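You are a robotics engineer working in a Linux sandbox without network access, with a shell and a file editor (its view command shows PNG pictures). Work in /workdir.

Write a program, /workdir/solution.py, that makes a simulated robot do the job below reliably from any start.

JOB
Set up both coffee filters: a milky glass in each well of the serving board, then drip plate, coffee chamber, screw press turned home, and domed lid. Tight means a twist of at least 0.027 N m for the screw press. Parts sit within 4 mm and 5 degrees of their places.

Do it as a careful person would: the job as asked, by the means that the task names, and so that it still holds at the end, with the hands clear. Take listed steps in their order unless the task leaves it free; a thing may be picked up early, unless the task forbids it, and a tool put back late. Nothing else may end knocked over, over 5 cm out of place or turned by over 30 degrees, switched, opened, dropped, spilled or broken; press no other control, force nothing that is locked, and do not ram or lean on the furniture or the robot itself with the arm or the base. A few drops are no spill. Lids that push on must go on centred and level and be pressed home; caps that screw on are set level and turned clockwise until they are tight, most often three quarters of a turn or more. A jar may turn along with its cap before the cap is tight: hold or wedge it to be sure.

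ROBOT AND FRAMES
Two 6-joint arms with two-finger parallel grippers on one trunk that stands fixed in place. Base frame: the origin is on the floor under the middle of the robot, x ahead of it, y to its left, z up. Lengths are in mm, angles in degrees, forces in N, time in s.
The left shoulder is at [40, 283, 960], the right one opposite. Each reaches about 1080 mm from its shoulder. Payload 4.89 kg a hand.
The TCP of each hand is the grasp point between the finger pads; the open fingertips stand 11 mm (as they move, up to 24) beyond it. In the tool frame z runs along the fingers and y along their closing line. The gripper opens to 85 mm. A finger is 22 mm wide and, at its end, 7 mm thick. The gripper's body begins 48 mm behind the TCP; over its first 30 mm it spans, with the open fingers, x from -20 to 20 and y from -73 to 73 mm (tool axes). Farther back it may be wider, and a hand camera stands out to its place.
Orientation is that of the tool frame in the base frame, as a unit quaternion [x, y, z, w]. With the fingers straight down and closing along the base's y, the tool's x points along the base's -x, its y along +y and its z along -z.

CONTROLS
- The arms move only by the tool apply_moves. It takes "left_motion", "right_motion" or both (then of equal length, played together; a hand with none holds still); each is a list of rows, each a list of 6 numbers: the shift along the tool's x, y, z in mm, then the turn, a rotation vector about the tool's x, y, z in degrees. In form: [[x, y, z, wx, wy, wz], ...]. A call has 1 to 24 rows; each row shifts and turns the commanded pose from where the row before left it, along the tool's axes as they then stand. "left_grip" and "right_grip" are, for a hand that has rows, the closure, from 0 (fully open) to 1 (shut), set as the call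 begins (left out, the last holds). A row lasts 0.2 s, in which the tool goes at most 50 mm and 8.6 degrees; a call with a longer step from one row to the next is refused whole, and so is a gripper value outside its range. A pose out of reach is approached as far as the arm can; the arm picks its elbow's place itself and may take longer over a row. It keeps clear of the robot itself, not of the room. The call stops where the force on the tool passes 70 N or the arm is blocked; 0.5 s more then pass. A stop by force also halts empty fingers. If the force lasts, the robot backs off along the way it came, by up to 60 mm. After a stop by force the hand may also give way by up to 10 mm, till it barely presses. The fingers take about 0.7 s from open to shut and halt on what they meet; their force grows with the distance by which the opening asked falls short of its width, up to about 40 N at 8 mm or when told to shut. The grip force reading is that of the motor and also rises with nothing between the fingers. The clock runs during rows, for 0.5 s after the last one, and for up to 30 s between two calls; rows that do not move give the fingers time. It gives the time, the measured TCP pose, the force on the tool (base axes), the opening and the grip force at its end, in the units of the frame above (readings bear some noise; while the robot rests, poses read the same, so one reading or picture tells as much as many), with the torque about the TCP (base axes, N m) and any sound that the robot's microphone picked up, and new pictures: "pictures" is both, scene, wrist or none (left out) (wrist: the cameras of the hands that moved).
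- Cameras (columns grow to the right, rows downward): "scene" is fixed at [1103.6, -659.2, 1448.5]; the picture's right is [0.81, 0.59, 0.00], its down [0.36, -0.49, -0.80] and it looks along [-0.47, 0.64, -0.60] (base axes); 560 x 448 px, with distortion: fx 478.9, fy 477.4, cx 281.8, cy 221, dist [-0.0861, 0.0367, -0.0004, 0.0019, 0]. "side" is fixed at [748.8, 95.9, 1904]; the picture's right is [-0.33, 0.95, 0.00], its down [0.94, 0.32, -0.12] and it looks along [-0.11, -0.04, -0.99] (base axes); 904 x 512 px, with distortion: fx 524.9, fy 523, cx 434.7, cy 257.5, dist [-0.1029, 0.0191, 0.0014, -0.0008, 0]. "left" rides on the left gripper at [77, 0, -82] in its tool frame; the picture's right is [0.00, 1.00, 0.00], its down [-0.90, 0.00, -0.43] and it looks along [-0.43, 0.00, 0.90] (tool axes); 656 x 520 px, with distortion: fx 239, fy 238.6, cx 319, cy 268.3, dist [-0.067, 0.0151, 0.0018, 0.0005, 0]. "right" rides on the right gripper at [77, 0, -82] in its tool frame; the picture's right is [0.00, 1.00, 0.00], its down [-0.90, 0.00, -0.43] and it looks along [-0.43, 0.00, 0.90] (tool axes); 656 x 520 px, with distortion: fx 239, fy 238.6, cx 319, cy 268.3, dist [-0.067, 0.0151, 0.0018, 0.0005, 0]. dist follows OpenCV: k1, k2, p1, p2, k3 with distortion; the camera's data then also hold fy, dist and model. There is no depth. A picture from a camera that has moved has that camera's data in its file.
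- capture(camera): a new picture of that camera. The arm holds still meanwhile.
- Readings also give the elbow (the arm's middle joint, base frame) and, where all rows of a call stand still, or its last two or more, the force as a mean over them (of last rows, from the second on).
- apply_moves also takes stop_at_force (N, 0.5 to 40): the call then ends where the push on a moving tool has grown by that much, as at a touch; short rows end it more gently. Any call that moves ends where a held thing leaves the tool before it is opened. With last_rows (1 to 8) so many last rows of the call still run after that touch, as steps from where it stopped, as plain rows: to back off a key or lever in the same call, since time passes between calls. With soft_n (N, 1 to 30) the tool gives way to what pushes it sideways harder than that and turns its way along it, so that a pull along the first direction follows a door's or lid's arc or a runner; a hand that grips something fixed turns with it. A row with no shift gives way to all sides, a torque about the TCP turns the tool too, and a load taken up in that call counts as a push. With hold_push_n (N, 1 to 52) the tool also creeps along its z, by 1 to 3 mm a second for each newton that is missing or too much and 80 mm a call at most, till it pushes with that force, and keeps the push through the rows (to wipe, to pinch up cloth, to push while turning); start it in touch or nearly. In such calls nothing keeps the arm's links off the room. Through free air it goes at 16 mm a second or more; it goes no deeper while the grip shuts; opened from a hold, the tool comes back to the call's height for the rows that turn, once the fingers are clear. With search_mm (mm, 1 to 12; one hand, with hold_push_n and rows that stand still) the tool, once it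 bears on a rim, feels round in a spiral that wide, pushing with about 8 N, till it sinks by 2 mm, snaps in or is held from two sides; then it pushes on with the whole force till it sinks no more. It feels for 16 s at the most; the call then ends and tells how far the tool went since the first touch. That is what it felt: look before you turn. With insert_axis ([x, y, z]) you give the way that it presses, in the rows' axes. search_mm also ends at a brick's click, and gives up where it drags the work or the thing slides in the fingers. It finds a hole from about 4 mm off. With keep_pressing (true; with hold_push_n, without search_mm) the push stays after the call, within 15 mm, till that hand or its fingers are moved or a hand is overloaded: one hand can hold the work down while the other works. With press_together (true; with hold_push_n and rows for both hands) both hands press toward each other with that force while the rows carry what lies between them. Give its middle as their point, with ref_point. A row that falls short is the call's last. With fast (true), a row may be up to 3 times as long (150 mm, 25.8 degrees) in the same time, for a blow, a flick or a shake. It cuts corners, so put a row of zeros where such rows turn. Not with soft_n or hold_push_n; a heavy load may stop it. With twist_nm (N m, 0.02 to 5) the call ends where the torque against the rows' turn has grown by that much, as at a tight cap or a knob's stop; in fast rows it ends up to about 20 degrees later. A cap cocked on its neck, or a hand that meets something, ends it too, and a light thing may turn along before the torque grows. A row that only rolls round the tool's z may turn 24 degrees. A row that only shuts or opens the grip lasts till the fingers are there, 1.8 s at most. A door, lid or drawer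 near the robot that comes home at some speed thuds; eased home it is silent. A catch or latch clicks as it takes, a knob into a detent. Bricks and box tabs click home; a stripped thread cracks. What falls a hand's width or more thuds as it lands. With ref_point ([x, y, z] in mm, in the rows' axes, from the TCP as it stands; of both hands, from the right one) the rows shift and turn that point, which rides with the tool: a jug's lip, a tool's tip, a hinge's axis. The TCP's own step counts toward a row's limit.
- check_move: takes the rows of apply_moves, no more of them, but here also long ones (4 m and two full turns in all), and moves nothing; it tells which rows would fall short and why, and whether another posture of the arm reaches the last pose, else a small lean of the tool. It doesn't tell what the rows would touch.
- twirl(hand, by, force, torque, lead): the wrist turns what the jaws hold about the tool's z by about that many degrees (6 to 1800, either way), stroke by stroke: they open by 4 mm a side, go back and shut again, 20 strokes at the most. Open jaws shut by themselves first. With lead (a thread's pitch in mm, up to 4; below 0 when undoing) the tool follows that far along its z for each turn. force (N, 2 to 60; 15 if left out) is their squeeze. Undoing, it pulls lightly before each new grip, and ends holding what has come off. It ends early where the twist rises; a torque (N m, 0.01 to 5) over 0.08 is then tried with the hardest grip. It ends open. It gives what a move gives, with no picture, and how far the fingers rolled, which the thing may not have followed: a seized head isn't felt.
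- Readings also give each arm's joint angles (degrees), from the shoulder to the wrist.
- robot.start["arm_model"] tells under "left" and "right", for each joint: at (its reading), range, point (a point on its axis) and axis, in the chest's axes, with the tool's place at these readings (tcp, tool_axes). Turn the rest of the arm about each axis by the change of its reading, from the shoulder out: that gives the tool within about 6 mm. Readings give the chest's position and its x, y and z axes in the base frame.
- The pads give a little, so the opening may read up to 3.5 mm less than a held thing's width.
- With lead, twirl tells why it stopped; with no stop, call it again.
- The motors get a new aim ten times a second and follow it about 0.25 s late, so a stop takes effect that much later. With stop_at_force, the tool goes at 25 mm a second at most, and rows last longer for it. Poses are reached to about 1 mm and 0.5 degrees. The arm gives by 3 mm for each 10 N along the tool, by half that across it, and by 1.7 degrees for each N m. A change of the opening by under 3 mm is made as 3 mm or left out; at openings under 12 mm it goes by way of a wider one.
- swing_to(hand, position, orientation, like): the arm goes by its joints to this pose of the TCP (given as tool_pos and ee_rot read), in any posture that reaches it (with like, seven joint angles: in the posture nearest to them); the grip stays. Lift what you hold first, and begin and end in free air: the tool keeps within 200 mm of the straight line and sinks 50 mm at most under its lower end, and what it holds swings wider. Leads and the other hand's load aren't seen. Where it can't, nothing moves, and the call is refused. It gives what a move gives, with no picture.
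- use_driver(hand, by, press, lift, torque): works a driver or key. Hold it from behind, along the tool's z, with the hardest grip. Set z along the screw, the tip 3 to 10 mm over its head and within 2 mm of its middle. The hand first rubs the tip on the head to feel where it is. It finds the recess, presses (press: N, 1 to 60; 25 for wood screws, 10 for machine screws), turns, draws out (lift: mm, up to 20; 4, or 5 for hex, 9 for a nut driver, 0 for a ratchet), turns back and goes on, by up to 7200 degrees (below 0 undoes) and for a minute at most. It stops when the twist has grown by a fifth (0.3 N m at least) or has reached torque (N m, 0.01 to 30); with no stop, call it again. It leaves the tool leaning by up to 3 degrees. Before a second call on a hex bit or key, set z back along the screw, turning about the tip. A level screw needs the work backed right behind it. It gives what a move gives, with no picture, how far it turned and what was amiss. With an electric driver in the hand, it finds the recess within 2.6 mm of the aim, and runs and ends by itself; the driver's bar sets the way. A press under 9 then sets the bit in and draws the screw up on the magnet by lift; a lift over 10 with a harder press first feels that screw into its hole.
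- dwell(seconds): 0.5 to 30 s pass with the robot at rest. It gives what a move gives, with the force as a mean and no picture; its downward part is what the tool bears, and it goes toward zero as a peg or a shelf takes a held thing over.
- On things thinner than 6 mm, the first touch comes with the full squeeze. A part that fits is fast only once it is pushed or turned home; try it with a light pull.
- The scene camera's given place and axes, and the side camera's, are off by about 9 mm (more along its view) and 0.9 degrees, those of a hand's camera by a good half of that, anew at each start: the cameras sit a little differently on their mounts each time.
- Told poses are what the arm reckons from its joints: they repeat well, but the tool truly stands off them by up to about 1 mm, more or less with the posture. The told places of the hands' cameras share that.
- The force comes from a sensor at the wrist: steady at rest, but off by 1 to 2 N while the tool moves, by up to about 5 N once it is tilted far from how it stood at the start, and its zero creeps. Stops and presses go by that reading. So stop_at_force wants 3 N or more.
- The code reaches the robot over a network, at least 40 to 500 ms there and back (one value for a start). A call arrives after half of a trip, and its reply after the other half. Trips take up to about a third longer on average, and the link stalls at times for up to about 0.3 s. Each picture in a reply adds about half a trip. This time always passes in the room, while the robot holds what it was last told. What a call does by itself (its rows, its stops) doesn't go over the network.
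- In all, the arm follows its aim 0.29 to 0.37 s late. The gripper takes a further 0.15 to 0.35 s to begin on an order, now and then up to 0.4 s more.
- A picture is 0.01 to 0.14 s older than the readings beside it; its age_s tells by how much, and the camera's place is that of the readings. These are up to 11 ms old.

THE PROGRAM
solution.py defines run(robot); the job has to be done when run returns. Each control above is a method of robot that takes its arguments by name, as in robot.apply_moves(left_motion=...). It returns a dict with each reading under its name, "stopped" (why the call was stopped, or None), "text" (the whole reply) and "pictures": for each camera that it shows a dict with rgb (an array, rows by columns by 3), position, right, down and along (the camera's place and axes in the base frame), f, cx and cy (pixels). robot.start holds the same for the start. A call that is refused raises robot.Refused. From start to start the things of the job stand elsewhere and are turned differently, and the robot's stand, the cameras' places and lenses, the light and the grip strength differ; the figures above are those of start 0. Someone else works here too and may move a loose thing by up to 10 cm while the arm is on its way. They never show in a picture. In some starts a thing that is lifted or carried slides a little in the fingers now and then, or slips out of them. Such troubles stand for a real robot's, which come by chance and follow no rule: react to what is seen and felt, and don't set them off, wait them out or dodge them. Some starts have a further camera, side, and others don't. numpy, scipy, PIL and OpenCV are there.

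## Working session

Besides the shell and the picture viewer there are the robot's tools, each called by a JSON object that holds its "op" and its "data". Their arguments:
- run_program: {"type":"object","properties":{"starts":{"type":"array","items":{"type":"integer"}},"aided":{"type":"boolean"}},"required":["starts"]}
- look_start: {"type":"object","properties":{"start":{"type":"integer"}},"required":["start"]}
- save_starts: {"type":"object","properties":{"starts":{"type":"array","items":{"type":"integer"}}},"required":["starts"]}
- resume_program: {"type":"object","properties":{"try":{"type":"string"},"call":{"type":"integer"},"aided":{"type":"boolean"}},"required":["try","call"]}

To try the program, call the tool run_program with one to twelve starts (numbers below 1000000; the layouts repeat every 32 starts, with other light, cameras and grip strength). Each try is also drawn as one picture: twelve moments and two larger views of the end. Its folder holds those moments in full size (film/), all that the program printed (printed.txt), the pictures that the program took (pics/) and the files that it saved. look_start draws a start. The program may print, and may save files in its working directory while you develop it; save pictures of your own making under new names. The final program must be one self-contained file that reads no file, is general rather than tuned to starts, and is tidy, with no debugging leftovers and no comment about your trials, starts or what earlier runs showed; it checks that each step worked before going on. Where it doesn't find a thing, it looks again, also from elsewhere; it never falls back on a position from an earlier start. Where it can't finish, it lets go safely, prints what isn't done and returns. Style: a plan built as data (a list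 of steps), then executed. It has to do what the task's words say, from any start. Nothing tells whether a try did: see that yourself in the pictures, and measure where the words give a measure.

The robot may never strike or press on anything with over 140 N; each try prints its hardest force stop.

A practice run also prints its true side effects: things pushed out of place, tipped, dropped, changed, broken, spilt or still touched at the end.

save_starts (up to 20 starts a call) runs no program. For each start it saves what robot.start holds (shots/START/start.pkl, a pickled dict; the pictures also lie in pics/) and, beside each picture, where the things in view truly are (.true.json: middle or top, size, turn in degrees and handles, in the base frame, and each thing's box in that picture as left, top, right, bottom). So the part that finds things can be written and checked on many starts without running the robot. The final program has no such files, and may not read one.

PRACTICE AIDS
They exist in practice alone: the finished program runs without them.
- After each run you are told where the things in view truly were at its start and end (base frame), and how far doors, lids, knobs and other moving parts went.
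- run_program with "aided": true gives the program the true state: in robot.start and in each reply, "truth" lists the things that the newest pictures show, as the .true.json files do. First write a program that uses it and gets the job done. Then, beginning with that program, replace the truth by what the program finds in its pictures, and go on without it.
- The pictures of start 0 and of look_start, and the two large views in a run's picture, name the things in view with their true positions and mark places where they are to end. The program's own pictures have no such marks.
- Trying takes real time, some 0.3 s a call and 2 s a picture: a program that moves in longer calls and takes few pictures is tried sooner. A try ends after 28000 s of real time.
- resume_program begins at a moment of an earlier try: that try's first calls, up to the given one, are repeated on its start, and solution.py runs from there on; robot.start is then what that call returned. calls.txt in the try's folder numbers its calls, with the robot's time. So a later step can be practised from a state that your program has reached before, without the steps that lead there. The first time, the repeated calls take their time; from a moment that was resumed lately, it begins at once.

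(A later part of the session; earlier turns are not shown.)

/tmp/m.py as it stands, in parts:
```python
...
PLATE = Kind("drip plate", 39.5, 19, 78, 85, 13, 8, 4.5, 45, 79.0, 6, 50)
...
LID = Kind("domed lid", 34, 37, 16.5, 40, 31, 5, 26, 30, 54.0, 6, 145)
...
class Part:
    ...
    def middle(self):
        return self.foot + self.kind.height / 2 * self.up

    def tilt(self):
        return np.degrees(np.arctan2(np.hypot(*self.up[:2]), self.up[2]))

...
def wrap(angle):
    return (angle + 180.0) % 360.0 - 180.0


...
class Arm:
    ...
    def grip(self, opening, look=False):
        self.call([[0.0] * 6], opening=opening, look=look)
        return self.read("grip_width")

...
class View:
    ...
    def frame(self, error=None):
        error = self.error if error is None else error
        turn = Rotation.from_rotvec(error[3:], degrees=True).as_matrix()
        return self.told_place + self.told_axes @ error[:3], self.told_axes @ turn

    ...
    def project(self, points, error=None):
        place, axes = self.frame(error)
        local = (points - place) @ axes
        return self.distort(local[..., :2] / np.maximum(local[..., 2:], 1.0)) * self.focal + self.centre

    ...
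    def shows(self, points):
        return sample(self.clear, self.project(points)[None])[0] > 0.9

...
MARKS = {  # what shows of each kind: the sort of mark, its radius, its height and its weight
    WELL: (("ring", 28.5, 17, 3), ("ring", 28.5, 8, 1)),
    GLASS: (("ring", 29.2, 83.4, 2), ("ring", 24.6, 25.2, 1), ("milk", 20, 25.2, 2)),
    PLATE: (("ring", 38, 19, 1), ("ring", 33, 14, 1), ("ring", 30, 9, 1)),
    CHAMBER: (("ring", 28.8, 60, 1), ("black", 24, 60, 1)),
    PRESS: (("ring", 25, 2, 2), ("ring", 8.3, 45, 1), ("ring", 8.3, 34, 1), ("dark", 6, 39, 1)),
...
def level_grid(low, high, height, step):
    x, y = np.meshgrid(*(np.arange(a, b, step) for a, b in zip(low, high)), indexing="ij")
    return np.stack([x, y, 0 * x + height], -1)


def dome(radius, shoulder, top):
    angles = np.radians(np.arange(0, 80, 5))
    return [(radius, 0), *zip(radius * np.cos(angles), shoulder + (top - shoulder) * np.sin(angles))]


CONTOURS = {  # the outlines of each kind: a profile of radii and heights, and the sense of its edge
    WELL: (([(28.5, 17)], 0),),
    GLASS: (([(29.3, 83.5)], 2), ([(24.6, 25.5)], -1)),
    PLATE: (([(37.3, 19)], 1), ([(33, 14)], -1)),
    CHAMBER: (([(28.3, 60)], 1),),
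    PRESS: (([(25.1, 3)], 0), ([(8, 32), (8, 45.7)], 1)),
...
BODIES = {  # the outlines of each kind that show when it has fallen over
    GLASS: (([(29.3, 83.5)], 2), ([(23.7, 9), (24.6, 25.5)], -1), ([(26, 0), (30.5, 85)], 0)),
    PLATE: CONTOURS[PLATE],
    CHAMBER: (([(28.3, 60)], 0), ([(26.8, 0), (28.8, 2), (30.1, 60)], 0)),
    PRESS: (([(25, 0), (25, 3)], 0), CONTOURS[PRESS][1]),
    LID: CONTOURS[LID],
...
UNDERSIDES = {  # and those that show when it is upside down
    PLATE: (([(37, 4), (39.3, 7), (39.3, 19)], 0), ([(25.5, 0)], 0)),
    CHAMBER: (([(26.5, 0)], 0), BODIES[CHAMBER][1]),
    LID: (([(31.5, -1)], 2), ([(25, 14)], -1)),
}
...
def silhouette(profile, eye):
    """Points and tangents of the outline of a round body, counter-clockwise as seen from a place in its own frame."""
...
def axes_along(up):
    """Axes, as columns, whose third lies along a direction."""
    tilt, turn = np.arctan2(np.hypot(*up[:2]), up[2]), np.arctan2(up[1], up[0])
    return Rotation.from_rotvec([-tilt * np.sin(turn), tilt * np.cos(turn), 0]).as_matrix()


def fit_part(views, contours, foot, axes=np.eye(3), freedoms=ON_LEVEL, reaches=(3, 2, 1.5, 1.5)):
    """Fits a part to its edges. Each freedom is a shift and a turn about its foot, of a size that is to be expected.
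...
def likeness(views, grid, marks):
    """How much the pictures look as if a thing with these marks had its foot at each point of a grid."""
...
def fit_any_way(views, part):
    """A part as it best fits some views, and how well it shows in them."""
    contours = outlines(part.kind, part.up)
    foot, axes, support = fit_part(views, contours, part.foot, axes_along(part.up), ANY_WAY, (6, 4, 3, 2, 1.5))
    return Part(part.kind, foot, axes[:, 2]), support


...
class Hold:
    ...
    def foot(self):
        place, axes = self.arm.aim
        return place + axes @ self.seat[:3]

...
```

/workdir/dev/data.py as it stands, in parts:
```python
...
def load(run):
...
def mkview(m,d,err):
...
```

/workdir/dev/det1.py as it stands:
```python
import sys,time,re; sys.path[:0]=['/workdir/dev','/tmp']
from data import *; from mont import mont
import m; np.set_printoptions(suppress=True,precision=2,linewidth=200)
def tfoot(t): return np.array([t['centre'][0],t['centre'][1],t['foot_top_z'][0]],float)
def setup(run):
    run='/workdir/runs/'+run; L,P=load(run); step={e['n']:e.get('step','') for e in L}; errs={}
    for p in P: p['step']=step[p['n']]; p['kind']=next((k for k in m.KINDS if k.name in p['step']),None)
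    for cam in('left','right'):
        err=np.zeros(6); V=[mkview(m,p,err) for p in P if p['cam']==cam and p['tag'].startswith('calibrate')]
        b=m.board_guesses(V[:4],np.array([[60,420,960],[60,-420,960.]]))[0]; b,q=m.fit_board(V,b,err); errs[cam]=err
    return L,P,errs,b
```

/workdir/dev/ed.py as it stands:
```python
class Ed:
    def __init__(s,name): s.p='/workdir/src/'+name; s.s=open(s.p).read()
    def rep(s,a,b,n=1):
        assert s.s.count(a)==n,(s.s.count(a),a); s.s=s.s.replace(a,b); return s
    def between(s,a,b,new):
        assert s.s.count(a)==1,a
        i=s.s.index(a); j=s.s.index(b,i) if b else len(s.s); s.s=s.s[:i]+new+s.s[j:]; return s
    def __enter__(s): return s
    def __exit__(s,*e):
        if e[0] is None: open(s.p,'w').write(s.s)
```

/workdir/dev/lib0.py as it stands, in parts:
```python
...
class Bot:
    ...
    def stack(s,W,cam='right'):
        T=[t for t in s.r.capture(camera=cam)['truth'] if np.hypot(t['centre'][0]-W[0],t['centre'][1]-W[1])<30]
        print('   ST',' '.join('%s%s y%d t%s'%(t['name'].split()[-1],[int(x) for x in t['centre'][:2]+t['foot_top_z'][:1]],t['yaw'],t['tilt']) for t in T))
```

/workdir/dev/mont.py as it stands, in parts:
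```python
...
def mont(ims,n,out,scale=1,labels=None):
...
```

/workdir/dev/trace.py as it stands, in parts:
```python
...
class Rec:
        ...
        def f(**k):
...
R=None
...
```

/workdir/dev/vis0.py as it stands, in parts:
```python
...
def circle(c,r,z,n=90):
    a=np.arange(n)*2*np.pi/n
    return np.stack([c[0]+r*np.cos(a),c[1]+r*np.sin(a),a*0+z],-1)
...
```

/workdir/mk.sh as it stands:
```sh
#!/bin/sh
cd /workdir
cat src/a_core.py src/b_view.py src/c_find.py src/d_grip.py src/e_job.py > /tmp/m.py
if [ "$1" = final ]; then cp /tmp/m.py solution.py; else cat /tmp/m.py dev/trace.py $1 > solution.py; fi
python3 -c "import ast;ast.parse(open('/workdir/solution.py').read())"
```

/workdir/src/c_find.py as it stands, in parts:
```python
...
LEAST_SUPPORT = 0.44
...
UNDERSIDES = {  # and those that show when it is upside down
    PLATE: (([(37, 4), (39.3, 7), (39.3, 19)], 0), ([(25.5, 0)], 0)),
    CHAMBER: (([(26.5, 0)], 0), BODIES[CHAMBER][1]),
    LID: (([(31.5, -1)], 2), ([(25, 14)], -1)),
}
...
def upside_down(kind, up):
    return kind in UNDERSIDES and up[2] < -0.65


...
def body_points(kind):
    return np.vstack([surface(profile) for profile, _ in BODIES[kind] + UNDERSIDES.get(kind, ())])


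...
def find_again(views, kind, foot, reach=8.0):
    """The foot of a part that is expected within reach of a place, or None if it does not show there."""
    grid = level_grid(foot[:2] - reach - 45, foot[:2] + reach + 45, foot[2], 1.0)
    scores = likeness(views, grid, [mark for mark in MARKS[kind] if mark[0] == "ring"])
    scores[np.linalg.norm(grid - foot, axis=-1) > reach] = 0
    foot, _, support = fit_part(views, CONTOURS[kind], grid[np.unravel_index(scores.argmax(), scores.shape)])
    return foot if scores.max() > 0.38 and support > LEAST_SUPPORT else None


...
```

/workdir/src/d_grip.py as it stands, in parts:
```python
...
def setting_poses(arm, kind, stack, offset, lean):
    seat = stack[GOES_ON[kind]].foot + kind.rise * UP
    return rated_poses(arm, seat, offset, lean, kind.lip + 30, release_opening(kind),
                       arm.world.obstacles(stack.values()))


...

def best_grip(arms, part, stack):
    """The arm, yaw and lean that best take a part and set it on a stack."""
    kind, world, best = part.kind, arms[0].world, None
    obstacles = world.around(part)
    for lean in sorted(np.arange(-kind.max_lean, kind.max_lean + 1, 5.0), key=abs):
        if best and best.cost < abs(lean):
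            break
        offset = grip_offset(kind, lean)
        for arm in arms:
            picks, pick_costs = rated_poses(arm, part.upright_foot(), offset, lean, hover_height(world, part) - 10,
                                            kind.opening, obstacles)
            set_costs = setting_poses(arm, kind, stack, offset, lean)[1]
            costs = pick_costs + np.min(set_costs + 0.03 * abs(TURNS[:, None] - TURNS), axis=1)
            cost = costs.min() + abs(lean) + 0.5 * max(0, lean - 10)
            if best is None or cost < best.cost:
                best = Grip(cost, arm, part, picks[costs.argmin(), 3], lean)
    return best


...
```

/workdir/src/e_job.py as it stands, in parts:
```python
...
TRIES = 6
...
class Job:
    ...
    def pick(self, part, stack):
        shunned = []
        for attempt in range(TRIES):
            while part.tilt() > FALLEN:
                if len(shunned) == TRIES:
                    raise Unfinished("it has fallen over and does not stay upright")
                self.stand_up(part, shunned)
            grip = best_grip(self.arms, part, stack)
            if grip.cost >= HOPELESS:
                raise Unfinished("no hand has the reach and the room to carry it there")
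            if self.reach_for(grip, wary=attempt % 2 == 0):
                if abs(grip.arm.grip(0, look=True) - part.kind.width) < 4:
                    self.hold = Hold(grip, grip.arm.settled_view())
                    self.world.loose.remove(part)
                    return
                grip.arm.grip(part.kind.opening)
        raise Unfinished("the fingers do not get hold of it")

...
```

```bash
cd /workdir; cat > /tmp/s7.py <<'E'
import sys; sys.path[:0]=['/workdir/dev']
from det1 import *
import cv2
L0,P0,errs,b=setup('025_start3'); L,P=load('/workdir/runs/026_start3'); k=m.PLATE
c=np.array([916.3,490,809.4]); G=[p for p in P if p['n'] in (24,25,20,22)]+[p for p in P0 if p['n'] in (93,96)]; V=[mkview(m,p,errs[p['cam']]) for p in G]; print([p['n'] for p in G])
rows=[]; up=np.array([0,0,-1.]); f=c-9.5*up; ax=m.axes_along(up)
for v in V:
    px=v.project(c[None])[0]; r=int(239*58/np.linalg.norm(v.frame()[0]-c)); S=300/(2*r)
    im=cv2.resize(cv2.getRectSubPix(v.rgb,(2*r,2*r),tuple(map(float,px))),(300,300),interpolation=cv2.INTER_CUBIC)
    for prof,_ in m.UNDERSIDES[k]:
        pts,_=m.silhouette(prof,(v.frame()[0]-f)@ax)
        for q in ((v.project(f+pts@ax.T)-px)*S+149.5)[::2]: cv2.circle(im,tuple(np.round(q).astype(int)),1,(255,0,0),-1)
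    rows.append(im)
mont(rows,3,'v/a.png')
for ci,opts in enumerate(([[(r0,h0),(r1,h1),(r1,19)] for r0,h0 in((37,4),(36,5),(37,5)) for r1 in(38,38.5,39,39.5) for h1 in (5,7,9)],[[(r,h)] for r in (24,24.5,25,25.5,26,26.5,27) for h in (0,2,4)]+[[(r,0),(r+d,4.5)] for r in (24,24.5,25,25.5,26) for d in(0,1,2)])):
    res=sorted([(round(m.fit_part(V,((o,0),),f,ax,0.02*m.ANY_WAY,(2,1.5))[2],2),o) for o in opts],reverse=True); print(res[:4],'now',m.fit_part(V,(m.UNDERSIDES[k][ci],),f,ax,0.02*m.ANY_WAY,(2,1.5))[2])
E
python3 /tmp/s7.py
```

```text
[20, 22, 24, 25, 93, 96]
[(np.float64(0.76), [(37, 4), (38.5, 9), (38.5, 19)]), (np.float64(0.75), [(37, 5), (39, 9), (39, 19)]), (np.float64(0.74), [(37, 5), (38.5, 7), (38.5, 19)]), (np.float64(0.74), [(37, 4), (39, 9), (39, 19)])] now 0.5942028985507246
[(np.float64(0.78), [(24.5, 0)]), (np.float64(0.76), [(24.5, 0), (26.5, 4.5)]), (np.float64(0.75), [(25, 0), (26, 4.5)]), (np.float64(0.72), [(26.5, 4)])] now 0.5944444444444444
```

View /workdir/v/a.png

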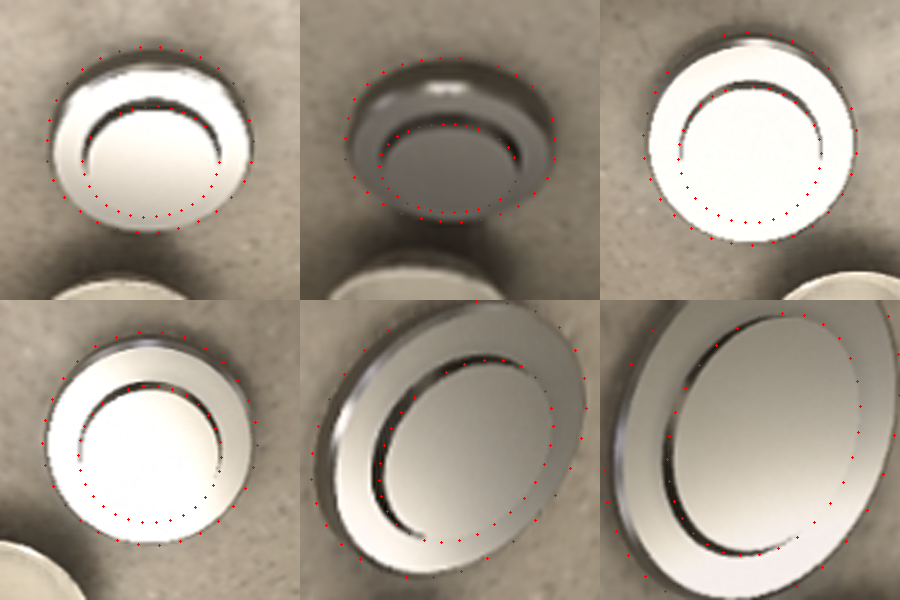

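```bash
cd /workdir; cat > /tmp/s8.py <<'E'
import sys; sys.path[:0]=['/workdir/dev']
from det1 import *
L0,P0,errs,b=setup('025_start3'); L,P=load('/workdir/runs/026_start3'); k=m.PLATE; up=np.array([0,0,-1.])
for U in ((([(37,4),(38.7,9),(38.7,19)],0),([(24.6,0)],0)),(([(37.2,4.5)],0),([(24.6,0)],0)),(([(37.2,4.5)],-1),([(24.6,0)],-1)),(([(37,4),(38.7,9),(38.7,19)],0),([(37.2,4.5)],0),([(24.6,0)],0))):
    m.UNDERSIDES[k]=U; out=[]
    for Q,ns,c in ((P,(24,25),(916.3,490,809.4)),(P,(20,22),(916.3,490,809.4)),(P0,(93,96),(916.3,490,809.4)),(P,(18,19),(1011,500.1,825.6))):
        V=[mkview(m,p,errs[p['cam']]) for p in Q if p['n'] in ns]; p,s=m.fit_any_way(V,m.Part(k,np.array(c)-9.5*up,up)); out.append('%.2f %s %.0f'%(s,np.round(p.middle()-c),p.tilt()))
    print(out)
E
python3 /tmp/s8.py
```

```text
['0.59 [ 0.  0. -2.] 180', '0.84 [ 0.  0. -1.] 179', '0.81 [-0.  1. -1.] 178', '0.56 [-0. -0.  0.] 172']
['0.78 [ 0.  0. -2.] 180', '0.81 [-0.  0. -0.] 179', '0.90 [-0.  1. -1.] 179', '0.38 [-2.  1. -2.] 176']
['0.78 [ 0.  0. -2.] 180', '0.75 [ 0.  0. -0.] 179', '0.85 [-0.  1. -1.] 179', '0.15 [-2.  1. -4.] 174']
['0.73 [ 0.  0. -2.] 180', '0.82 [-0.  0. -0.] 179', '0.87 [-0.  1. -1.] 178', '0.56 [ 1.  0. -1.] 173']
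```

```bash
cd /workdir; python3 - <<'E'
import sys; sys.path.insert(0,'/workdir/dev')
from ed import Ed
with Ed('c_find.py') as e:
    e.rep("    PLATE: (([(37, 4), (39.3, 7), (39.3, 19)], 0), ([(25.5, 0)], 0)),","    PLATE: (([(37.2, 4.5)], 0), ([(24.6, 0)], 0)),")
    e.rep("BODIES[kind] + UNDERSIDES.get(kind, ())","BODIES[kind] + UNDERSIDES.get(kind, ())")
E
./mk.sh /tmp/xr3.py
```

```text
(no output)
```

{"op": "resume_program", "data": {"try": "025_start3", "call": 82, "aided": true}}

```text
start 3: the program ran to its end; ended at 497 s after 75 calls; force stops 0; side effects: none; picture: runs/027_start3/film.png
truly, at the start (base frame, mm): milky glass middle [845.0, 185.0, 842.0], turned -64.0 degrees; drip plate middle [868.0, 319.0, 809.0], turned -162.0 degrees; coffee chamber middle [718.0, 372.0, 830.0], turned 16.0 degrees; domed lid middle [725.0, 160.0, 818.0], turned 133.0 degrees; milky glass middle [835.0, -169.0, 842.0], turned -93.0 degrees; drip plate middle [899.0, -272.0, 809.0], turned -78.0 degrees; coffee chamber middle [726.0, -338.0, 830.0], turned 83.0 degrees; domed lid middle [740.0, -203.0, 818.0], turned -158.0 degrees; screw press middle [706.0, 15.0, 823.0], turned -97.0 degrees; screw press middle [700.0, -91.0, 823.0], turned -43.0 degrees; juice glass middle [1000.0, 265.0, 848.0], turned -90.0 degrees
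truly, at the end (base frame, mm): milky glass middle [854.0, 48.0, 850.0], turned -74.0 degrees; drip plate middle [854.0, 47.0, 896.0], turned -118.0 degrees; coffee chamber middle [718.0, 372.0, 830.0], turned 16.0 degrees; domed lid middle [725.0, 160.0, 818.0], turned 133.0 degrees; milky glass middle [856.0, -68.0, 850.0], turned -82.0 degrees; drip plate middle [857.0, -68.0, 896.0], turned -68.0 degrees; coffee chamber middle [726.0, -338.0, 830.0], turned 83.0 degrees; domed lid middle [740.0, -203.0, 818.0], turned -158.0 degrees; screw press middle [706.0, 15.0, 823.0], turned -97.0 degrees; screw press middle [700.0, -91.0, 823.0], turned -43.0 degrees
truly, parts that move: spoon drawer slides from 0 (shut) to 315 (open) mm: 0 at the start, 0 to 0 on the way, 0 at the end; utensil drawer slides from 0 (shut) to 315 (open) mm: 0 at the start, 0 to 0 on the way, 0 at the end
 11   288s   confirm drip plate 0.44 [944.6 160.2 838.2] 129.71
 19   320s   confirm drip plate 0.49 [960.  169.5 838.2] 131.34
 25   348s   confirm drip plate 0.47 [998.7 500.7 807.8] 166.63
 31   376s   searched drip plate [916.6 490.4 808.1] 179.48 err [ 0.6  0.4 -0.9] tilt 180
 31   376s   turnover left 441.13 [914.6 491.2 817.6 -23.6  35. ] [ 849.2  320.   838.5 -117.3  -55. ]
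 37   397s !! carry_to/pick/stand_up stopped in row 11 (left hand): the force on the tool changed by as much as was asked; the commanded pose now lies on the row's line, as far along as the tool got [
 44   414s   MOVED drip plate [850.3 319.7 799.1] [829.1 283.3 799.1] err [ 1.1  0.3 -0.4] tilt 0
 46   432s   searched drip plate [828.6 283.7 808.6] 0.00 err [ 0.6  0.7 -0.4] tilt 0
 49   440s    again drip plate None [829.1 283.9 799.1] err [ 1.1  0.9 -0.4] tilt 0
 50   442s   reach False left cost 5.00 [829.  283.9 818.2  -0.2   5. ]
 52   446s    again drip plate None [829.3 283.7 799.1] err [ 1.3  0.7 -0.4] tilt 0
 53   448s   reach False left cost 5.00 [829.2 283.7 818.2  -0.2   5. ]
 56   455s    again drip plate None [829.1 283.7 799.1] err [ 1.1  0.7 -0.4] tilt 0
 57   458s   reach False left cost 5.00 [829.  283.7 818.2  -0.2   5. ]
 59   462s    again drip plate None [829.1 283.7 799.1] err [ 1.1  0.7 -0.4] tilt 0
 60   464s   reach False left cost 5.00 [829.  283.7 818.2  -0.2   5. ]
 62   468s    again drip plate None [829.  283.7 799.1] err [ 1.   0.7 -0.4] tilt 0
 63   470s   reach False left cost 5.00 [829.  283.7 818.2  -0.2   5. ]
 66   477s    again drip plate None [829.1 283.9 799.1] err [ 1.1  0.9 -0.4] tilt 0
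Both filters are set up.
```

```bash
cd /workdir; cat > /tmp/s9.py <<'E'
import sys; sys.path[:0]=['/workdir/dev']
from det1 import *
import cv2
L0,P0,errs,b=setup('025_start3'); L,P=load('/workdir/runs/027_start3'); k=m.PLATE; f=np.array([829.1,283.7,799.1]); rows=[]
for p in P:
    if p['n'] in (48,49,52,65,66):
        v=mkview(m,p,errs[p['cam']]); grid=m.level_grid(f[:2]-51,f[:2]+51,f[2],1.0); sc=m.likeness([v],grid,m.MARKS[k]); sc[np.linalg.norm(grid-f,axis=-1)>6]=0
        print(p['n'],'likeness %.2f'%sc.max(),grid[np.unravel_index(sc.argmax(),sc.shape)]-f,'support',m.fit_part([v],m.CONTOURS[k],f)[::2],[round(m.fit_part([v],(c,),f)[2],2) for c in m.CONTOURS[k]])
        if p['n'] in (48,49,66):
            px=v.project(f[None]+[0,0,10])[0]; r=int(239*55/np.linalg.norm(v.frame()[0]-f)); S=340/(2*r)
            im=cv2.resize(cv2.getRectSubPix(v.rgb,(2*r,2*r),tuple(map(float,px))),(340,340),interpolation=cv2.INTER_CUBIC)
            for prof,_ in m.CONTOURS[k]:
                pts,_=m.silhouette(prof,(v.frame()[0]-f)); pts=pts[v.shows(f+pts)]
                for q in ((v.project(f+pts)-px)*S+169.5): cv2.circle(im,tuple(np.round(q).astype(int)),1,(255,0,0),-1)
            rows.append(im)
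mont(rows,3,'v/a.png')
E
python3 /tmp/s9.py; grep -c "again.*None" runs/0{16,19,20,23,24,25}*/trace.txt | tr '\n' ' '
```

```text
48 likeness 0.87 [-1.  0.  0.] support (array([829.1 , 283.89, 799.1 ]), np.float64(0.55)) [np.float64(0.55), np.float64(0.68)]
49 likeness 0.84 [0. 0. 0.] support (array([829.3 , 283.72, 799.1 ]), np.float64(0.3644067796610169)) [np.float64(0.31), np.float64(0.4)]
52 likeness 0.87 [-1.  0.  0.] support (array([829.17, 283.83, 799.1 ]), np.float64(0.4083333333333333)) [np.float64(0.52), np.float64(0.62)]
65 likeness 0.87 [-1.  0.  0.] support (array([829.15, 283.96, 799.1 ]), np.float64(0.475)) [np.float64(0.52), np.float64(0.6)]
66 likeness 0.85 [0. 0. 0.] support (array([829.46, 283.94, 799.1 ]), np.float64(0.3474576271186441)) [np.float64(0.26), np.float64(0.42)]
runs/016_start10/trace.txt:0 runs/016_start2/trace.txt:0 runs/016_start3/trace.txt:1 runs/016_start6/trace.txt:1 runs/016_start7/trace.txt:9 runs/019_start11/trace.txt:1 runs/019_start12/trace.txt:0 runs/019_start4/trace.txt:1 runs/019_start5/trace.txt:2 runs/019_start8/trace.txt:0 runs/019_start9/trace.txt:0 runs/020_start13/trace.txt:0 runs/020_start14/trace.txt:0 runs/020_start15/trace.txt:0 runs/020_start32/trace.txt:0 runs/020_start33/trace.txt:2 runs/020_start34/trace.txt:1 runs/023_start6/trace.txt:0 runs/023_start9/trace.txt:0 runs/024_start0/trace.txt:0 runs/024_start4/trace.txt:1 runs/024_start9/trace.txt:1 runs/025_start1/trace.txt:0 runs/025_start2/trace.txt:0 runs/025_start3/trace.txt:1 
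```

View /workdir/v/a.png

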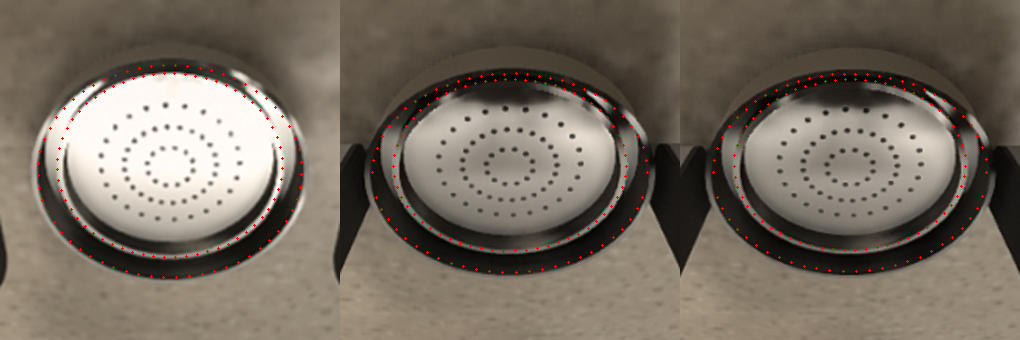

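```bash
cd /workdir; cat > /tmp/s10.py <<'E'
import sys; sys.path[:0]=['/workdir/dev']
from det1 import *
import pickle
rng=np.random.default_rng(0); out=[]
def both(v,k,foot,reach):
    grid=m.level_grid(foot[:2]-reach-45,foot[:2]+reach+45,foot[2],1.0); sc=m.likeness([v],grid,[x for x in m.MARKS[k] if x[0]=='ring']); sc[np.linalg.norm(grid-foot,axis=-1)>reach]=0
    f,_,s=m.fit_part([v],m.CONTOURS[k],grid[np.unravel_index(sc.argmax(),sc.shape)]); return float(sc.max()),float(s),f
for run in sys.argv[2:]:
    L,P,errs,b=setup(run); R={e['n']:e['reply'] for e in L}
    for p in P:
        tag=p['tag']; k=p['kind']
        if not k or 'search' in tag or 'stand_up' in tag: continue
        if 'reach_for' in tag: what='hover' if tag.endswith('look_from') else 'between' if 'stop_at_force' in L[p['n']]['args'] else 'mid'
        elif 'release' in tag and 'recover' not in tag: what='after'; k=m.CHAMBER if k is m.PRESS else k
        elif 'turn_home' in tag: what='turn'; k=m.CHAMBER
        else: continue
        tcp=np.array(R[p['n']][p['cam']+'_tool_pos']); T=[t for t in p['truth'] if t['name']==k.name]
        if not T: continue
        t=min(T,key=lambda t:np.linalg.norm((t['centre']-tcp)[:2]))
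        if t['tilt']>3 or np.linalg.norm((t['centre']-tcp)[:2])>45: continue
        v=mkview(m,p,errs[p['cam']]); f=np.array(t['centre'],float); f[2]=t['foot_top_z'][0]+b[2]-800
        l,s,g=both(v,k,f,6); out.append((run,p['n'],k.name,what,'pos',l,s,np.linalg.norm((g-f)[:2])))
        if what in('hover','mid'):
            a=rng.uniform(0,6.3); l,s,g=both(v,k,f+rng.uniform(9,40)*np.array([np.cos(a),np.sin(a),0]),6); out.append((run,p['n'],k.name,what,'off',l,s,np.linalg.norm((g-f)[:2])))
            for k2 in m.KINDS:
                if k2 is not k and rng.random()<0.5: l,s,g=both(v,k2,f,6); out.append((run,p['n'],k2.name,what,'is '+k.name,l,s,99))
pickle.dump(out,open(sys.argv[1],'wb'))
E
(python3 /tmp/s10.py /tmp/o1.pkl 016_start10 016_start2 016_start3 016_start5 016_start7 019_start11 019_start12 019_start4 019_start5 019_start8 023_start6 &  python3 /tmp/s10.py /tmp/o2.pkl 020_start13 020_start14 020_start15 020_start32 020_start33 020_start34 024_start0 024_start4 024_start9 025_start1; wait); cat > /tmp/s11.py <<'E'
import pickle,numpy as np,collections
O=pickle.load(open('/tmp/o1.pkl','rb'))+pickle.load(open('/tmp/o2.pkl','rb')); G=collections.defaultdict(list)
for r in O: G[(r[2],r[3] if r[4]=='pos' else 'NEG '+r[4][:2])].append(r) if (r[4]=='pos' or r[7]>3) else None
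for k in sorted(G):
    A=np.array([r[5:] for r in G[k]]); q=[100,98,90] if 'NEG' in k[1] else [0,5,50]
    print('%-15s %-8s n%4d'%(*k,len(A)),'like',np.round(np.percentile(A[:,0],q),2),'supp',np.round(np.percentile(A[:,1],q),2),'sum',np.round(np.percentile(A[:,0]+A[:,1],q),2),'pass now %.2f'%np.mean((A[:,0]>.38)&(A[:,1]>.44)),'' if 'NEG' in k[1] else 'maxerr %.1f'%A[:,2].max())
E
python3 /tmp/s11.py
```

```text
Traceback (most recent call last):
  File "/tmp/s10.py", line 9, in <module>
    L,P,errs,b=setup(run); R={e['n']:e['reply'] for e in L}
               ~~~~~^^^^^
  File "/workdir/dev/det1.py", line 6, in setup
    run='/workdir/runs/'+run; L,P=load(run); step={e['n']:e.get('step','') for e in L}; errs={}
                                  ~~~~^^^^^
  File "/workdir/dev/data.py", line 3, in load
    L=pickle.load(open(f'{run}/log.pkl','rb')); out=[]
                  ~~~~^^^^^^^^^^^^^^^^^^^^^^^
FileNotFoundError: [Errno 2] No such file or directory: '/workdir/runs/016_start5/log.pkl'
Traceback (most recent call last):
  File "/tmp/s11.py", line 2, in <module>
    O=pickle.load(open('/tmp/o1.pkl','rb'))+pickle.load(open('/tmp/o2.pkl','rb')); G=collections.defaultdict(list)
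                  ~~~~^^^^^^^^^^^^^^^^^^^^
FileNotFoundError: [Errno 2] No such file or directory: '/tmp/o1.pkl'
```

```bash
cd /workdir; (python3 /tmp/s10.py /tmp/o1.pkl 016_start10 016_start2 016_start3 016_start7 019_start11 &  python3 /tmp/s10.py /tmp/o3.pkl 019_start12 019_start4 019_start5 019_start8 023_start6; wait); sed -i "s|^O=pickle.load(open('/tmp/o1.pkl','rb'))|O=pickle.load(open('/tmp/o3.pkl','rb'))+pickle.load(open('/tmp/o1.pkl','rb'))|" /tmp/s11.py; python3 /tmp/s11.py
```

```text
coffee chamber  NEG is   n 166 like [0.86 0.52 0.48] supp [0.46 0.36 0.28] sum [1.13 0.77 0.69] pass now 0.00 
coffee chamber  NEG of   n  79 like [0.26 0.24 0.19] supp [0.48 0.29 0.23] sum [0.71 0.44 0.36] pass now 0.00 
coffee chamber  after    n  80 like [0.81 0.89 0.95] supp [0.58 0.75 0.92] sum [1.52 1.63 1.85] pass now 1.00 maxerr 2.6
coffee chamber  between  n  44 like [0.14 0.43 0.87] supp [0.3  0.4  0.88] sum [0.76 1.12 1.75] pass now 0.86 maxerr 3.3
coffee chamber  hover    n  44 like [0.94 0.95 0.97] supp [0.58 0.96 1.  ] sum [1.56 1.92 1.97] pass now 1.00 maxerr 2.2
coffee chamber  mid      n  44 like [0.9  0.92 0.97] supp [0.5  0.75 1.  ] sum [1.48 1.67 1.96] pass now 1.00 maxerr 2.1
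coffee chamber  turn     n  81 like [0.83 0.85 0.93] supp [0.73 0.8  0.85] sum [1.65 1.71 1.78] pass now 1.00 maxerr 2.5
domed lid       NEG is   n 181 like [0.45 0.38 0.35] supp [0.65 0.5  0.43] sum [0.95 0.87 0.75] pass now 0.01 
domed lid       NEG of   n  78 like [0.43 0.26 0.18] supp [0.49 0.4  0.34] sum [0.79 0.65 0.48] pass now 0.00 
domed lid       after    n  38 like [0.48 0.49 0.58] supp [0.77 0.79 0.88] sum [1.26 1.3  1.45] pass now 1.00 maxerr 2.5
domed lid       between  n  39 like [0.39 0.41 0.49] supp [0.53 0.67 0.83] sum [1.01 1.12 1.31] pass now 1.00 maxerr 2.4
domed lid       hover    n  40 like [0.57 0.58 0.66] supp [0.8  0.85 0.91] sum [1.42 1.47 1.56] pass now 1.00 maxerr 1.9
domed lid       mid      n  39 like [0.54 0.55 0.6 ] supp [0.63 0.8  0.92] sum [1.26 1.4  1.51] pass now 1.00 maxerr 2.2
drip plate      NEG is   n 177 like [0.55 0.54 0.47] supp [0.36 0.29 0.26] sum [0.88 0.79 0.71] pass now 0.00 
drip plate      NEG of   n  82 like [0.62 0.6  0.48] supp [0.39 0.33 0.28] sum [0.97 0.94 0.76] pass now 0.00 
drip plate      after    n  40 like [0.75 0.76 0.79] supp [0.51 0.71 0.8 ] sum [1.31 1.5  1.59] pass now 1.00 maxerr 2.5
drip plate      between  n  43 like [0.22 0.57 0.77] supp [0.34 0.4  0.85] sum [0.85 1.14 1.61] pass now 0.86 maxerr 2.7
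drip plate      hover    n  44 like [0.69 0.7  0.77] supp [0.63 0.69 0.86] sum [1.34 1.44 1.61] pass now 1.00 maxerr 2.4
drip plate      mid      n  43 like [0.72 0.76 0.82] supp [0.39 0.51 0.86] sum [1.24 1.34 1.67] pass now 0.98 maxerr 2.1
milky glass     NEG is   n 148 like [0.42 0.34 0.23] supp [0.45 0.33 0.28] sum [0.65 0.6  0.48] pass now 0.00 
milky glass     NEG of   n  87 like [0.41 0.33 0.21] supp [0.31 0.27 0.2 ] sum [0.71 0.53 0.38] pass now 0.00 
milky glass     after    n  40 like [0.85 0.86 0.88] supp [0.9  0.92 0.97] sum [1.79 1.8  1.85] pass now 1.00 maxerr 2.3
milky glass     between  n  46 like [0.69 0.72 0.77] supp [0.38 0.46 0.62] sum [1.13 1.21 1.39] pass now 0.96 maxerr 3.3
milky glass     hover    n  47 like [0.75 0.78 0.83] supp [0.82 0.89 0.93] sum [1.59 1.67 1.77] pass now 1.00 maxerr 2.5
milky glass     mid      n  46 like [0.75 0.78 0.83] supp [0.82 0.87 0.92] sum [1.62 1.66 1.75] pass now 1.00 maxerr 2.5
screw press     NEG is   n 172 like [0.63 0.51 0.44] supp [0.54 0.49 0.44] sum [1.07 0.97 0.85] pass now 0.06 
screw press     NEG of   n  86 like [0.24 0.15 0.11] supp [0.42 0.4  0.35] sum [0.55 0.51 0.46] pass now 0.00 
screw press     between  n  44 like [0.5  0.52 0.56] supp [0.54 0.59 0.71] sum [1.05 1.12 1.26] pass now 1.00 maxerr 2.7
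screw press     hover    n  45 like [0.5  0.53 0.6 ] supp [0.74 0.75 0.86] sum [1.27 1.29 1.47] pass now 1.00 maxerr 3.1
screw press     mid      n  44 like [0.48 0.52 0.57] supp [0.64 0.68 0.79] sum [1.2  1.22 1.37] pass now 1.00 maxerr 2.6
```

```bash
cd /workdir; python3 - <<'E'
import sys; sys.path.insert(0,'/workdir/dev')
from ed import Ed
with Ed('c_find.py') as e:
    e.rep("    return foot if scores.max() > 0.38 and support > LEAST_SUPPORT else None","    return foot if scores.max() > 0.38 and support > min(LEAST_SUPPORT, 1.15 - scores.max()) else None")
with Ed('d_grip.py') as e:
    e.rep('''def best_grip(arms, part, stack):
    """The arm, yaw and lean that best take a part and set it on a stack."""''','''def best_grip(arms, part, stack, failed_yaws=()):
    """The arm, yaw and lean that best take a part and set it on a stack."""''')
    e.rep('''            set_costs = setting_poses(''','''            pick_costs += 4 * sum(abs(wrap(picks[:, 3] - yaw)) < 25 for yaw in failed_yaws)
            set_costs = setting_poses(''')
with Ed('e_job.py') as e:
    e.rep('''        shunned = []
        for attempt in range(TRIES):
            while''','''        shunned, yaws = [], []
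        for attempt in range(TRIES):
            while''')
    e.rep('''            grip = best_grip(self.arms, part, stack)
            if grip.cost''','''            grip = best_grip(self.arms, part, stack, yaws)
            yaws.append(grip.yaw)
            if grip.cost''')
E
./mk.sh /tmp/xr1.py
```

```text
(no output)
```

{"op": "resume_program", "data": {"try": "025_start1", "call": 405, "aided": true}}

```text
start 1: the program ran to its end; ended at 1369 s after 61 calls; force stops 0; side effects: none; picture: runs/028_start1/film.png
truly, at the start (base frame, mm): milky glass middle [807.0, -146.0, 842.0], turned 22.0 degrees; drip plate middle [947.0, -36.0, 809.0], turned -16.0 degrees; coffee chamber middle [1026.0, -167.0, 830.0], turned 34.0 degrees; domed lid middle [740.0, -26.0, 818.0], turned 170.0 degrees; milky glass middle [448.0, -186.0, 842.0], turned 104.0 degrees; drip plate middle [332.0, -175.0, 809.0], turned 171.0 degrees; coffee chamber middle [347.0, -48.0, 830.0], turned -14.0 degrees; domed lid middle [478.0, -78.0, 818.0], turned 80.0 degrees; screw press middle [896.0, -199.0, 823.0], turned 18.0 degrees; screw press middle [643.0, -42.0, 823.0], turned -42.0 degrees; mixing bowl middle [570.0, -350.0, 827.0], turned -180.0 degrees; pork piece middle [417.0, -349.0, 825.0], turned 90.0 degrees; pork piece middle [390.0, -378.0, 824.0], turned 0.0 degrees; pork bowl middle [390.0, -350.0, 833.0], turned -180.0 degrees; lime half middle [728.0, -340.0, 821.0], turned -90.0 degrees; lime half middle [760.0, -371.0, 820.0], turned 0.0 degrees
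truly, at the end (base frame, mm): milky glass middle [700.0, -153.0, 850.0], turned 22.0 degrees; drip plate middle [699.0, -155.0, 896.0], turned 172.0 degrees; coffee chamber middle [699.0, -155.0, 925.0], turned -123.0 degrees; domed lid middle [740.0, -26.0, 818.0], turned 170.0 degrees; milky glass middle [585.0, -155.0, 850.0], turned 112.0 degrees; drip plate middle [584.0, -155.0, 896.0], turned 155.0 degrees; coffee chamber middle [583.0, -155.0, 925.0], turned -109.0 degrees; domed lid middle [475.0, -4.0, 819.0], turned 136.0 degrees; screw press middle [699.0, -155.0, 940.0], turned -159.0 degrees; screw press middle [583.0, -155.0, 940.0], turned 11.0 degrees; pork piece middle [417.0, -349.0, 825.0], turned 90.0 degrees; pork piece middle [390.0, -378.0, 824.0], turned 0.0 degrees; pork bowl middle [390.0, -350.0, 833.0], turned -180.0 degrees; pork piece middle [390.0, -322.0, 824.0], turned -180.0 degrees; pork piece middle [362.0, -350.0, 824.0], turned -90.0 degrees; mixing bowl middle [570.0, -350.0, 827.0], turned -180.0 degrees
truly, parts that move: utensil drawer slides from 0 (shut) to 315 (open) mm: 0 at the start, 0 to 0 on the way, 0 at the end; spoon drawer slides from 0 (shut) to 315 (open) mm: 0 at the start, 0 to 0 on the way, 0 at the end
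 11  1137s   searched domed lid [ 674.5 -221.9  817.6] 179.68 err [ 1.5 -0.9 -0.4] tilt 180
 11  1137s   turnover right 446.14 [ 674.  -226.7  836.8  -96.5  -40. ] [482.  -55.8 838.   72.3  45. ]
 19  1164s !! carry_to/pick/stand_up stopped in row 11 (right hand): the force on the tool changed by as much as was asked; the commanded pose now lies on the row's line, as far along as the tool got 
 28  1203s   confirm domed lid 0.35 [ 547.4 -139.8  827.9] 119.43
 44  1287s   confirm domed lid 0.43 [477.7  -5.4 817.3] 133.17
 54  1337s   confirm domed lid 0.36 [ 541.7 -290.4  823.5] 18.89
 60  1366s   confirm domed lid 0.45 [ 717.3 -275.5  826.6] 114.64
Could not resume: the domed lid is not to be found.
Not done: resume.
```

```bash
cd /workdir; cat > /tmp/s12.py <<'E'
import sys; sys.path[:0]=['/workdir/dev']
from det1 import *
import cv2
L0,P0,errs,b=setup('025_start1'); L,P=load('/workdir/runs/028_start1'); k=m.LID
G=[p for p in P if p['n'] in (23,24,25,26,43,44)]; V=[mkview(m,p,errs[p['cam']]) for p in G]; T=[[t for t in p['truth'] if t['name']==k.name and t['tilt']>30] for p in G]; print([(p['n'],t and (t[0]['centre'],t[0]['tilt'])) for p,t in zip(G,T)])
c=np.array(T[-1][0]['centre'])+[1.5,-1,0]; tl=np.radians(T[-1][0]['tilt'])
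sets={'body':m.BODIES[k],'under':m.UNDERSIDES[k],'rim+dome':(m.UNDERSIDES[k][0],m.BODIES[k][0]),'dome':m.BODIES[k][:1],'rim':m.UNDERSIDES[k][:1],'rim30':(([(30,-1)],0),)}
for name,body in sets.items():
    fits=[]
    for a in np.radians(np.arange(0,360,15)):
        up=np.array([np.sin(tl)*np.cos(a),np.sin(tl)*np.sin(a),np.cos(tl)]); f,ax,s=m.fit_part(V[-2:],body,c-18.5*up,m.axes_along(up),m.ANY_WAY,(6,4,3,2,1.5)); fits.append((s,f,ax))
    s,f,ax=max(fits,key=lambda f:f[0]); print(name,'%.2f'%s,f+18.5*ax[:,2]-c,ax[:,2])
    if name=='rim+dome': F=f,ax
rows=[]; f,ax=F
for v,t in zip(V,T):
    cc=np.array(t[0]['centre']) if t else c; px=v.project(cc[None])[0]; r=int(239*55/np.linalg.norm(v.frame()[0]-cc)); S=210/(2*r)
    im=cv2.resize(cv2.getRectSubPix(v.rgb,(2*r,2*r),tuple(map(float,px))),(210,210),interpolation=cv2.INTER_CUBIC)
    for prof,_ in sets['rim+dome']:
        pts,_=m.silhouette(prof,(v.frame()[0]-f)@ax)
        for q in ((v.project(f+pts@ax.T)-px)*S+104.5)[::2]: cv2.circle(im,tuple(np.round(q).astype(int)),0,(255,0,0),-1)
    rows.append(im)
mont(rows,6,'v/a.png')
E
python3 /tmp/s12.py
```

```text
[(23, ([475.0, -4.0, 819.0], 133)), (24, ([475.0, -4.0, 819.0], 133)), (25, ([475.0, -4.0, 819.0], 133)), (26, ([475.0, -4.0, 819.0], 133)), (43, ([475.0, -4.0, 819.0], 133)), (44, ([475.0, -4.0, 819.0], 133))]
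body 0.54 [ 1.15  1.79 -4.92] [ 0.72 -0.11 -0.69]
under 0.46 [ 1.42 -0.39 -1.66] [ 0.72 -0.14 -0.68]
rim+dome 0.63 [ 0.65  0.54 -1.56] [ 0.69 -0.12 -0.71]
dome 0.70 [ 1.02  1.82 -5.2 ] [ 0.71 -0.11 -0.69]
rim 0.73 [ 0.45  0.46 -0.75] [ 0.71 -0.11 -0.7 ]
rim30 0.59 [ 0.46  0.38 -0.95] [ 0.7  -0.11 -0.71]
```

View /workdir/v/a.png

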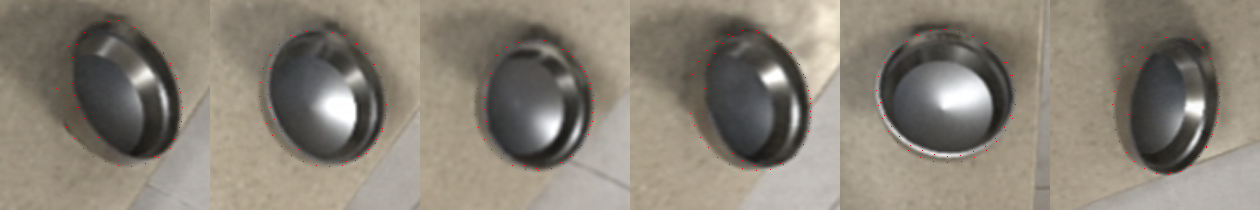

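```bash
cd /workdir; cat > /tmp/s13.py <<'E'
import sys; sys.path[:0]=['/workdir/dev']
from det1 import *
k=m.LID; C=[]
L0,P0,e0,b=setup('025_start1'); L,P=load('/workdir/runs/028_start1'); L2,P2,e2,b2=setup('022_start6')
for Q,errs,ns,d in ((P,e0,(23,24,25,26,43,44),[1.5,-1,0]),(P0,e0,range(410,416),[1.5,-1,0]),(P2,e2,range(63,67),[0,-1,0])):
    G=[p for p in Q if p['n'] in ns]; V=[mkview(m,p,errs[p['cam']]) for p in G]; t=[t for p in G for t in p['truth'] if t['name']==k.name and t['tilt']>30][0]
    c=np.array(t['centre'])+d; tl=np.radians(t['tilt']); fits=[]
    for a in np.radians(np.arange(0,360,20)):
        up=np.array([np.sin(tl)*np.cos(a),np.sin(tl)*np.sin(a),np.cos(tl)]); f,ax,s=m.fit_part(V,(([(31.5,0)],2),([(33.3,0)],0)),c-18.5*up,m.axes_along(up),np.diag([0.5,0.5,0.5,10,10,10]),(6,4,3,2,1.5)); fits.append((s,f,ax))
    s,f,ax=max(fits,key=lambda f:f[0]); C.append((V,c-18.5*ax[:,2],ax)); print(t['tilt'],s,f+18.5*ax[:,2]-c,ax[:,2])
sup=lambda con:[round(float(m.fit_part(V,con,f,ax,np.diag([.5,.5,.5,1,1,1]),(2,1.5))[2]),2) for V,f,ax in C]
for name,opts in (('ring',[(([(r,h)],s),) for r in np.arange(29.5,34.6,0.5) for h in (0,2) for s in (0,1,-1,2)]),('hull',[((m.dome(r,sh,top),0),) for r in(32.8,33.4,34) for sh in(3,6) for top in(22,24.7)]),('disc',[(([(r,h)],s),) for r in(24,25,26) for h in(12,13,14,15) for s in(0,-1)])):
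    R=[(sup(o),o[0][0][0],o[0][0][1:2],o[0][0][-1],o[0][1]) for o in opts]; R.sort(key=lambda r:-min(r[0][:2])-0.3*r[0][2])
    for r in R[:4]: print(name,r[0],np.round(r[1],1),np.round(r[2],1),np.round(r[3],1),r[4])
print('knob',sup(m.BODIES[k][1:]))
E
python3 /tmp/s13.py
```

```text
133 0.42916666666666664 [-0.57 -0.79 -0.28] [ 0.69 -0.13 -0.71]
180 0.6847222222222222 [-0.9  -3.33 -0.94] [-0.04 -0.14 -0.99]
103 0.45 [ 0.81 -0.73  0.04] [ 0.54  0.81 -0.22]
ring [0.82, 0.78, 0.88] [31.5  2. ] [] [31.5  2. ] 0
ring [0.82, 0.71, 0.87] [31.  2.] [] [31.  2.] 0
ring [0.77, 0.72, 0.83] [32.  2.] [] [32.  2.] 0
ring [0.84, 0.69, 0.9] [31.5  0. ] [] [31.5  0. ] 0
hull [0.72, 0.48, 0.73] [32.8  0. ] [[32.8  3. ]] [ 8.5 21.4] 0
hull [0.7, 0.49, 0.69] [32.8  0. ] [[32.8  6. ]] [ 8.5 21.5] 0
hull [0.71, 0.48, 0.67] [32.8  0. ] [[32.8  3. ]] [ 8.5 24. ] 0
hull [0.68, 0.46, 0.64] [32.8  0. ] [[32.8  6. ]] [ 8.5 24.1] 0
disc [0.69, 0.81, 0.59] [25 15] [] [25 15] 0
disc [0.59, 0.65, 0.63] [26 15] [] [26 15] 0
disc [0.65, 0.79, 0.36] [25 14] [] [25 14] 0
disc [0.58, 0.61, 0.32] [24 13] [] [24 13] 0
knob [0.24, 0.2, 0.65]
```

```bash
cd /workdir; python3 - <<'E'
import sys; sys.path.insert(0,'/workdir/dev')
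from ed import Ed
with Ed('c_find.py') as e:
    e.rep("    LID: (([(31.5, -1)], 2), ([(25, 14)], -1)),","    LID: (([(31.5, 1.5)], 0), ([(25, 15)], 0)),")
    e.rep("up[2] < -0.65","up[2] < -0.42")
E
./mk.sh /tmp/xr1.py
```

```text
(no output)
```

{"op": "resume_program", "data": {"try": "025_start1", "call": 405, "aided": true}}

```text
start 1: the program ran to its end; ended at 1210 s after 29 calls; force stops 0; side effects: none; picture: runs/029_start1/film.png
truly, at the start (base frame, mm): milky glass middle [807.0, -146.0, 842.0], turned 22.0 degrees; drip plate middle [947.0, -36.0, 809.0], turned -16.0 degrees; coffee chamber middle [1026.0, -167.0, 830.0], turned 34.0 degrees; domed lid middle [740.0, -26.0, 818.0], turned 170.0 degrees; milky glass middle [448.0, -186.0, 842.0], turned 104.0 degrees; drip plate middle [332.0, -175.0, 809.0], turned 171.0 degrees; coffee chamber middle [347.0, -48.0, 830.0], turned -14.0 degrees; domed lid middle [478.0, -78.0, 818.0], turned 80.0 degrees; screw press middle [896.0, -199.0, 823.0], turned 18.0 degrees; screw press middle [643.0, -42.0, 823.0], turned -42.0 degrees; mixing bowl middle [570.0, -350.0, 827.0], turned -180.0 degrees; pork piece middle [417.0, -349.0, 825.0], turned 90.0 degrees; pork piece middle [390.0, -378.0, 824.0], turned 0.0 degrees; pork bowl middle [390.0, -350.0, 833.0], turned -180.0 degrees; lime half middle [728.0, -340.0, 821.0], turned -90.0 degrees; lime half middle [760.0, -371.0, 820.0], turned 0.0 degrees
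truly, at the end (base frame, mm): milky glass middle [700.0, -154.0, 850.0], turned 22.0 degrees; drip plate middle [699.0, -156.0, 896.0], turned 172.0 degrees; coffee chamber middle [700.0, -155.0, 925.0], turned -122.0 degrees; domed lid middle [740.0, -26.0, 818.0], turned 170.0 degrees; milky glass middle [585.0, -155.0, 850.0], turned 112.0 degrees; drip plate middle [584.0, -155.0, 896.0], turned 155.0 degrees; coffee chamber middle [583.0, -155.0, 925.0], turned -109.0 degrees; domed lid middle [474.0, -106.0, 819.0], turned -62.0 degrees; screw press middle [700.0, -155.0, 940.0], turned -159.0 degrees; screw press middle [583.0, -155.0, 940.0], turned 11.0 degrees; pork piece middle [417.0, -349.0, 825.0], turned 90.0 degrees; pork piece middle [390.0, -378.0, 824.0], turned 0.0 degrees; pork bowl middle [390.0, -350.0, 833.0], turned -180.0 degrees; pork piece middle [390.0, -322.0, 824.0], turned -180.0 degrees; pork piece middle [362.0, -350.0, 824.0], turned -90.0 degrees; mixing bowl middle [570.0, -350.0, 827.0], turned -180.0 degrees
truly, parts that move: utensil drawer slides from 0 (shut) to 315 (open) mm: 0 at the start, 0 to 0 on the way, 0 at the end
 11  1138s   searched domed lid [ 674.6 -222.   817.6] 176.63 err [ 1.6 -1.  -0.4] tilt 180
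 11  1138s   turnover right 431.52 [ 674.7 -224.5  837.9   83.2   25. ] [485.5 -44.8 837.   72.3 -55. ]
 17  1160s !! carry_to/pick/stand_up stopped in row 11 (right hand): the force on the tool changed by as much as was asked; the commanded pose now lies on the row's line, as far along as the tool got 
 26  1199s   confirm domed lid 0.55 [ 475.7 -107.8  821.4] 132.56
 28  1207s   searched domed lid [ 522.1 -151.8  810.7] 114.82 err [ 48.1 -45.8  -8.3] tilt 133
Could not resume: the domed lid has fallen where no hand has the reach and the room to stand it up.
Not done: resume.
```

```bash
cd /workdir; ./mk.sh /tmp/xr2.py
```

```text
(no output)
```

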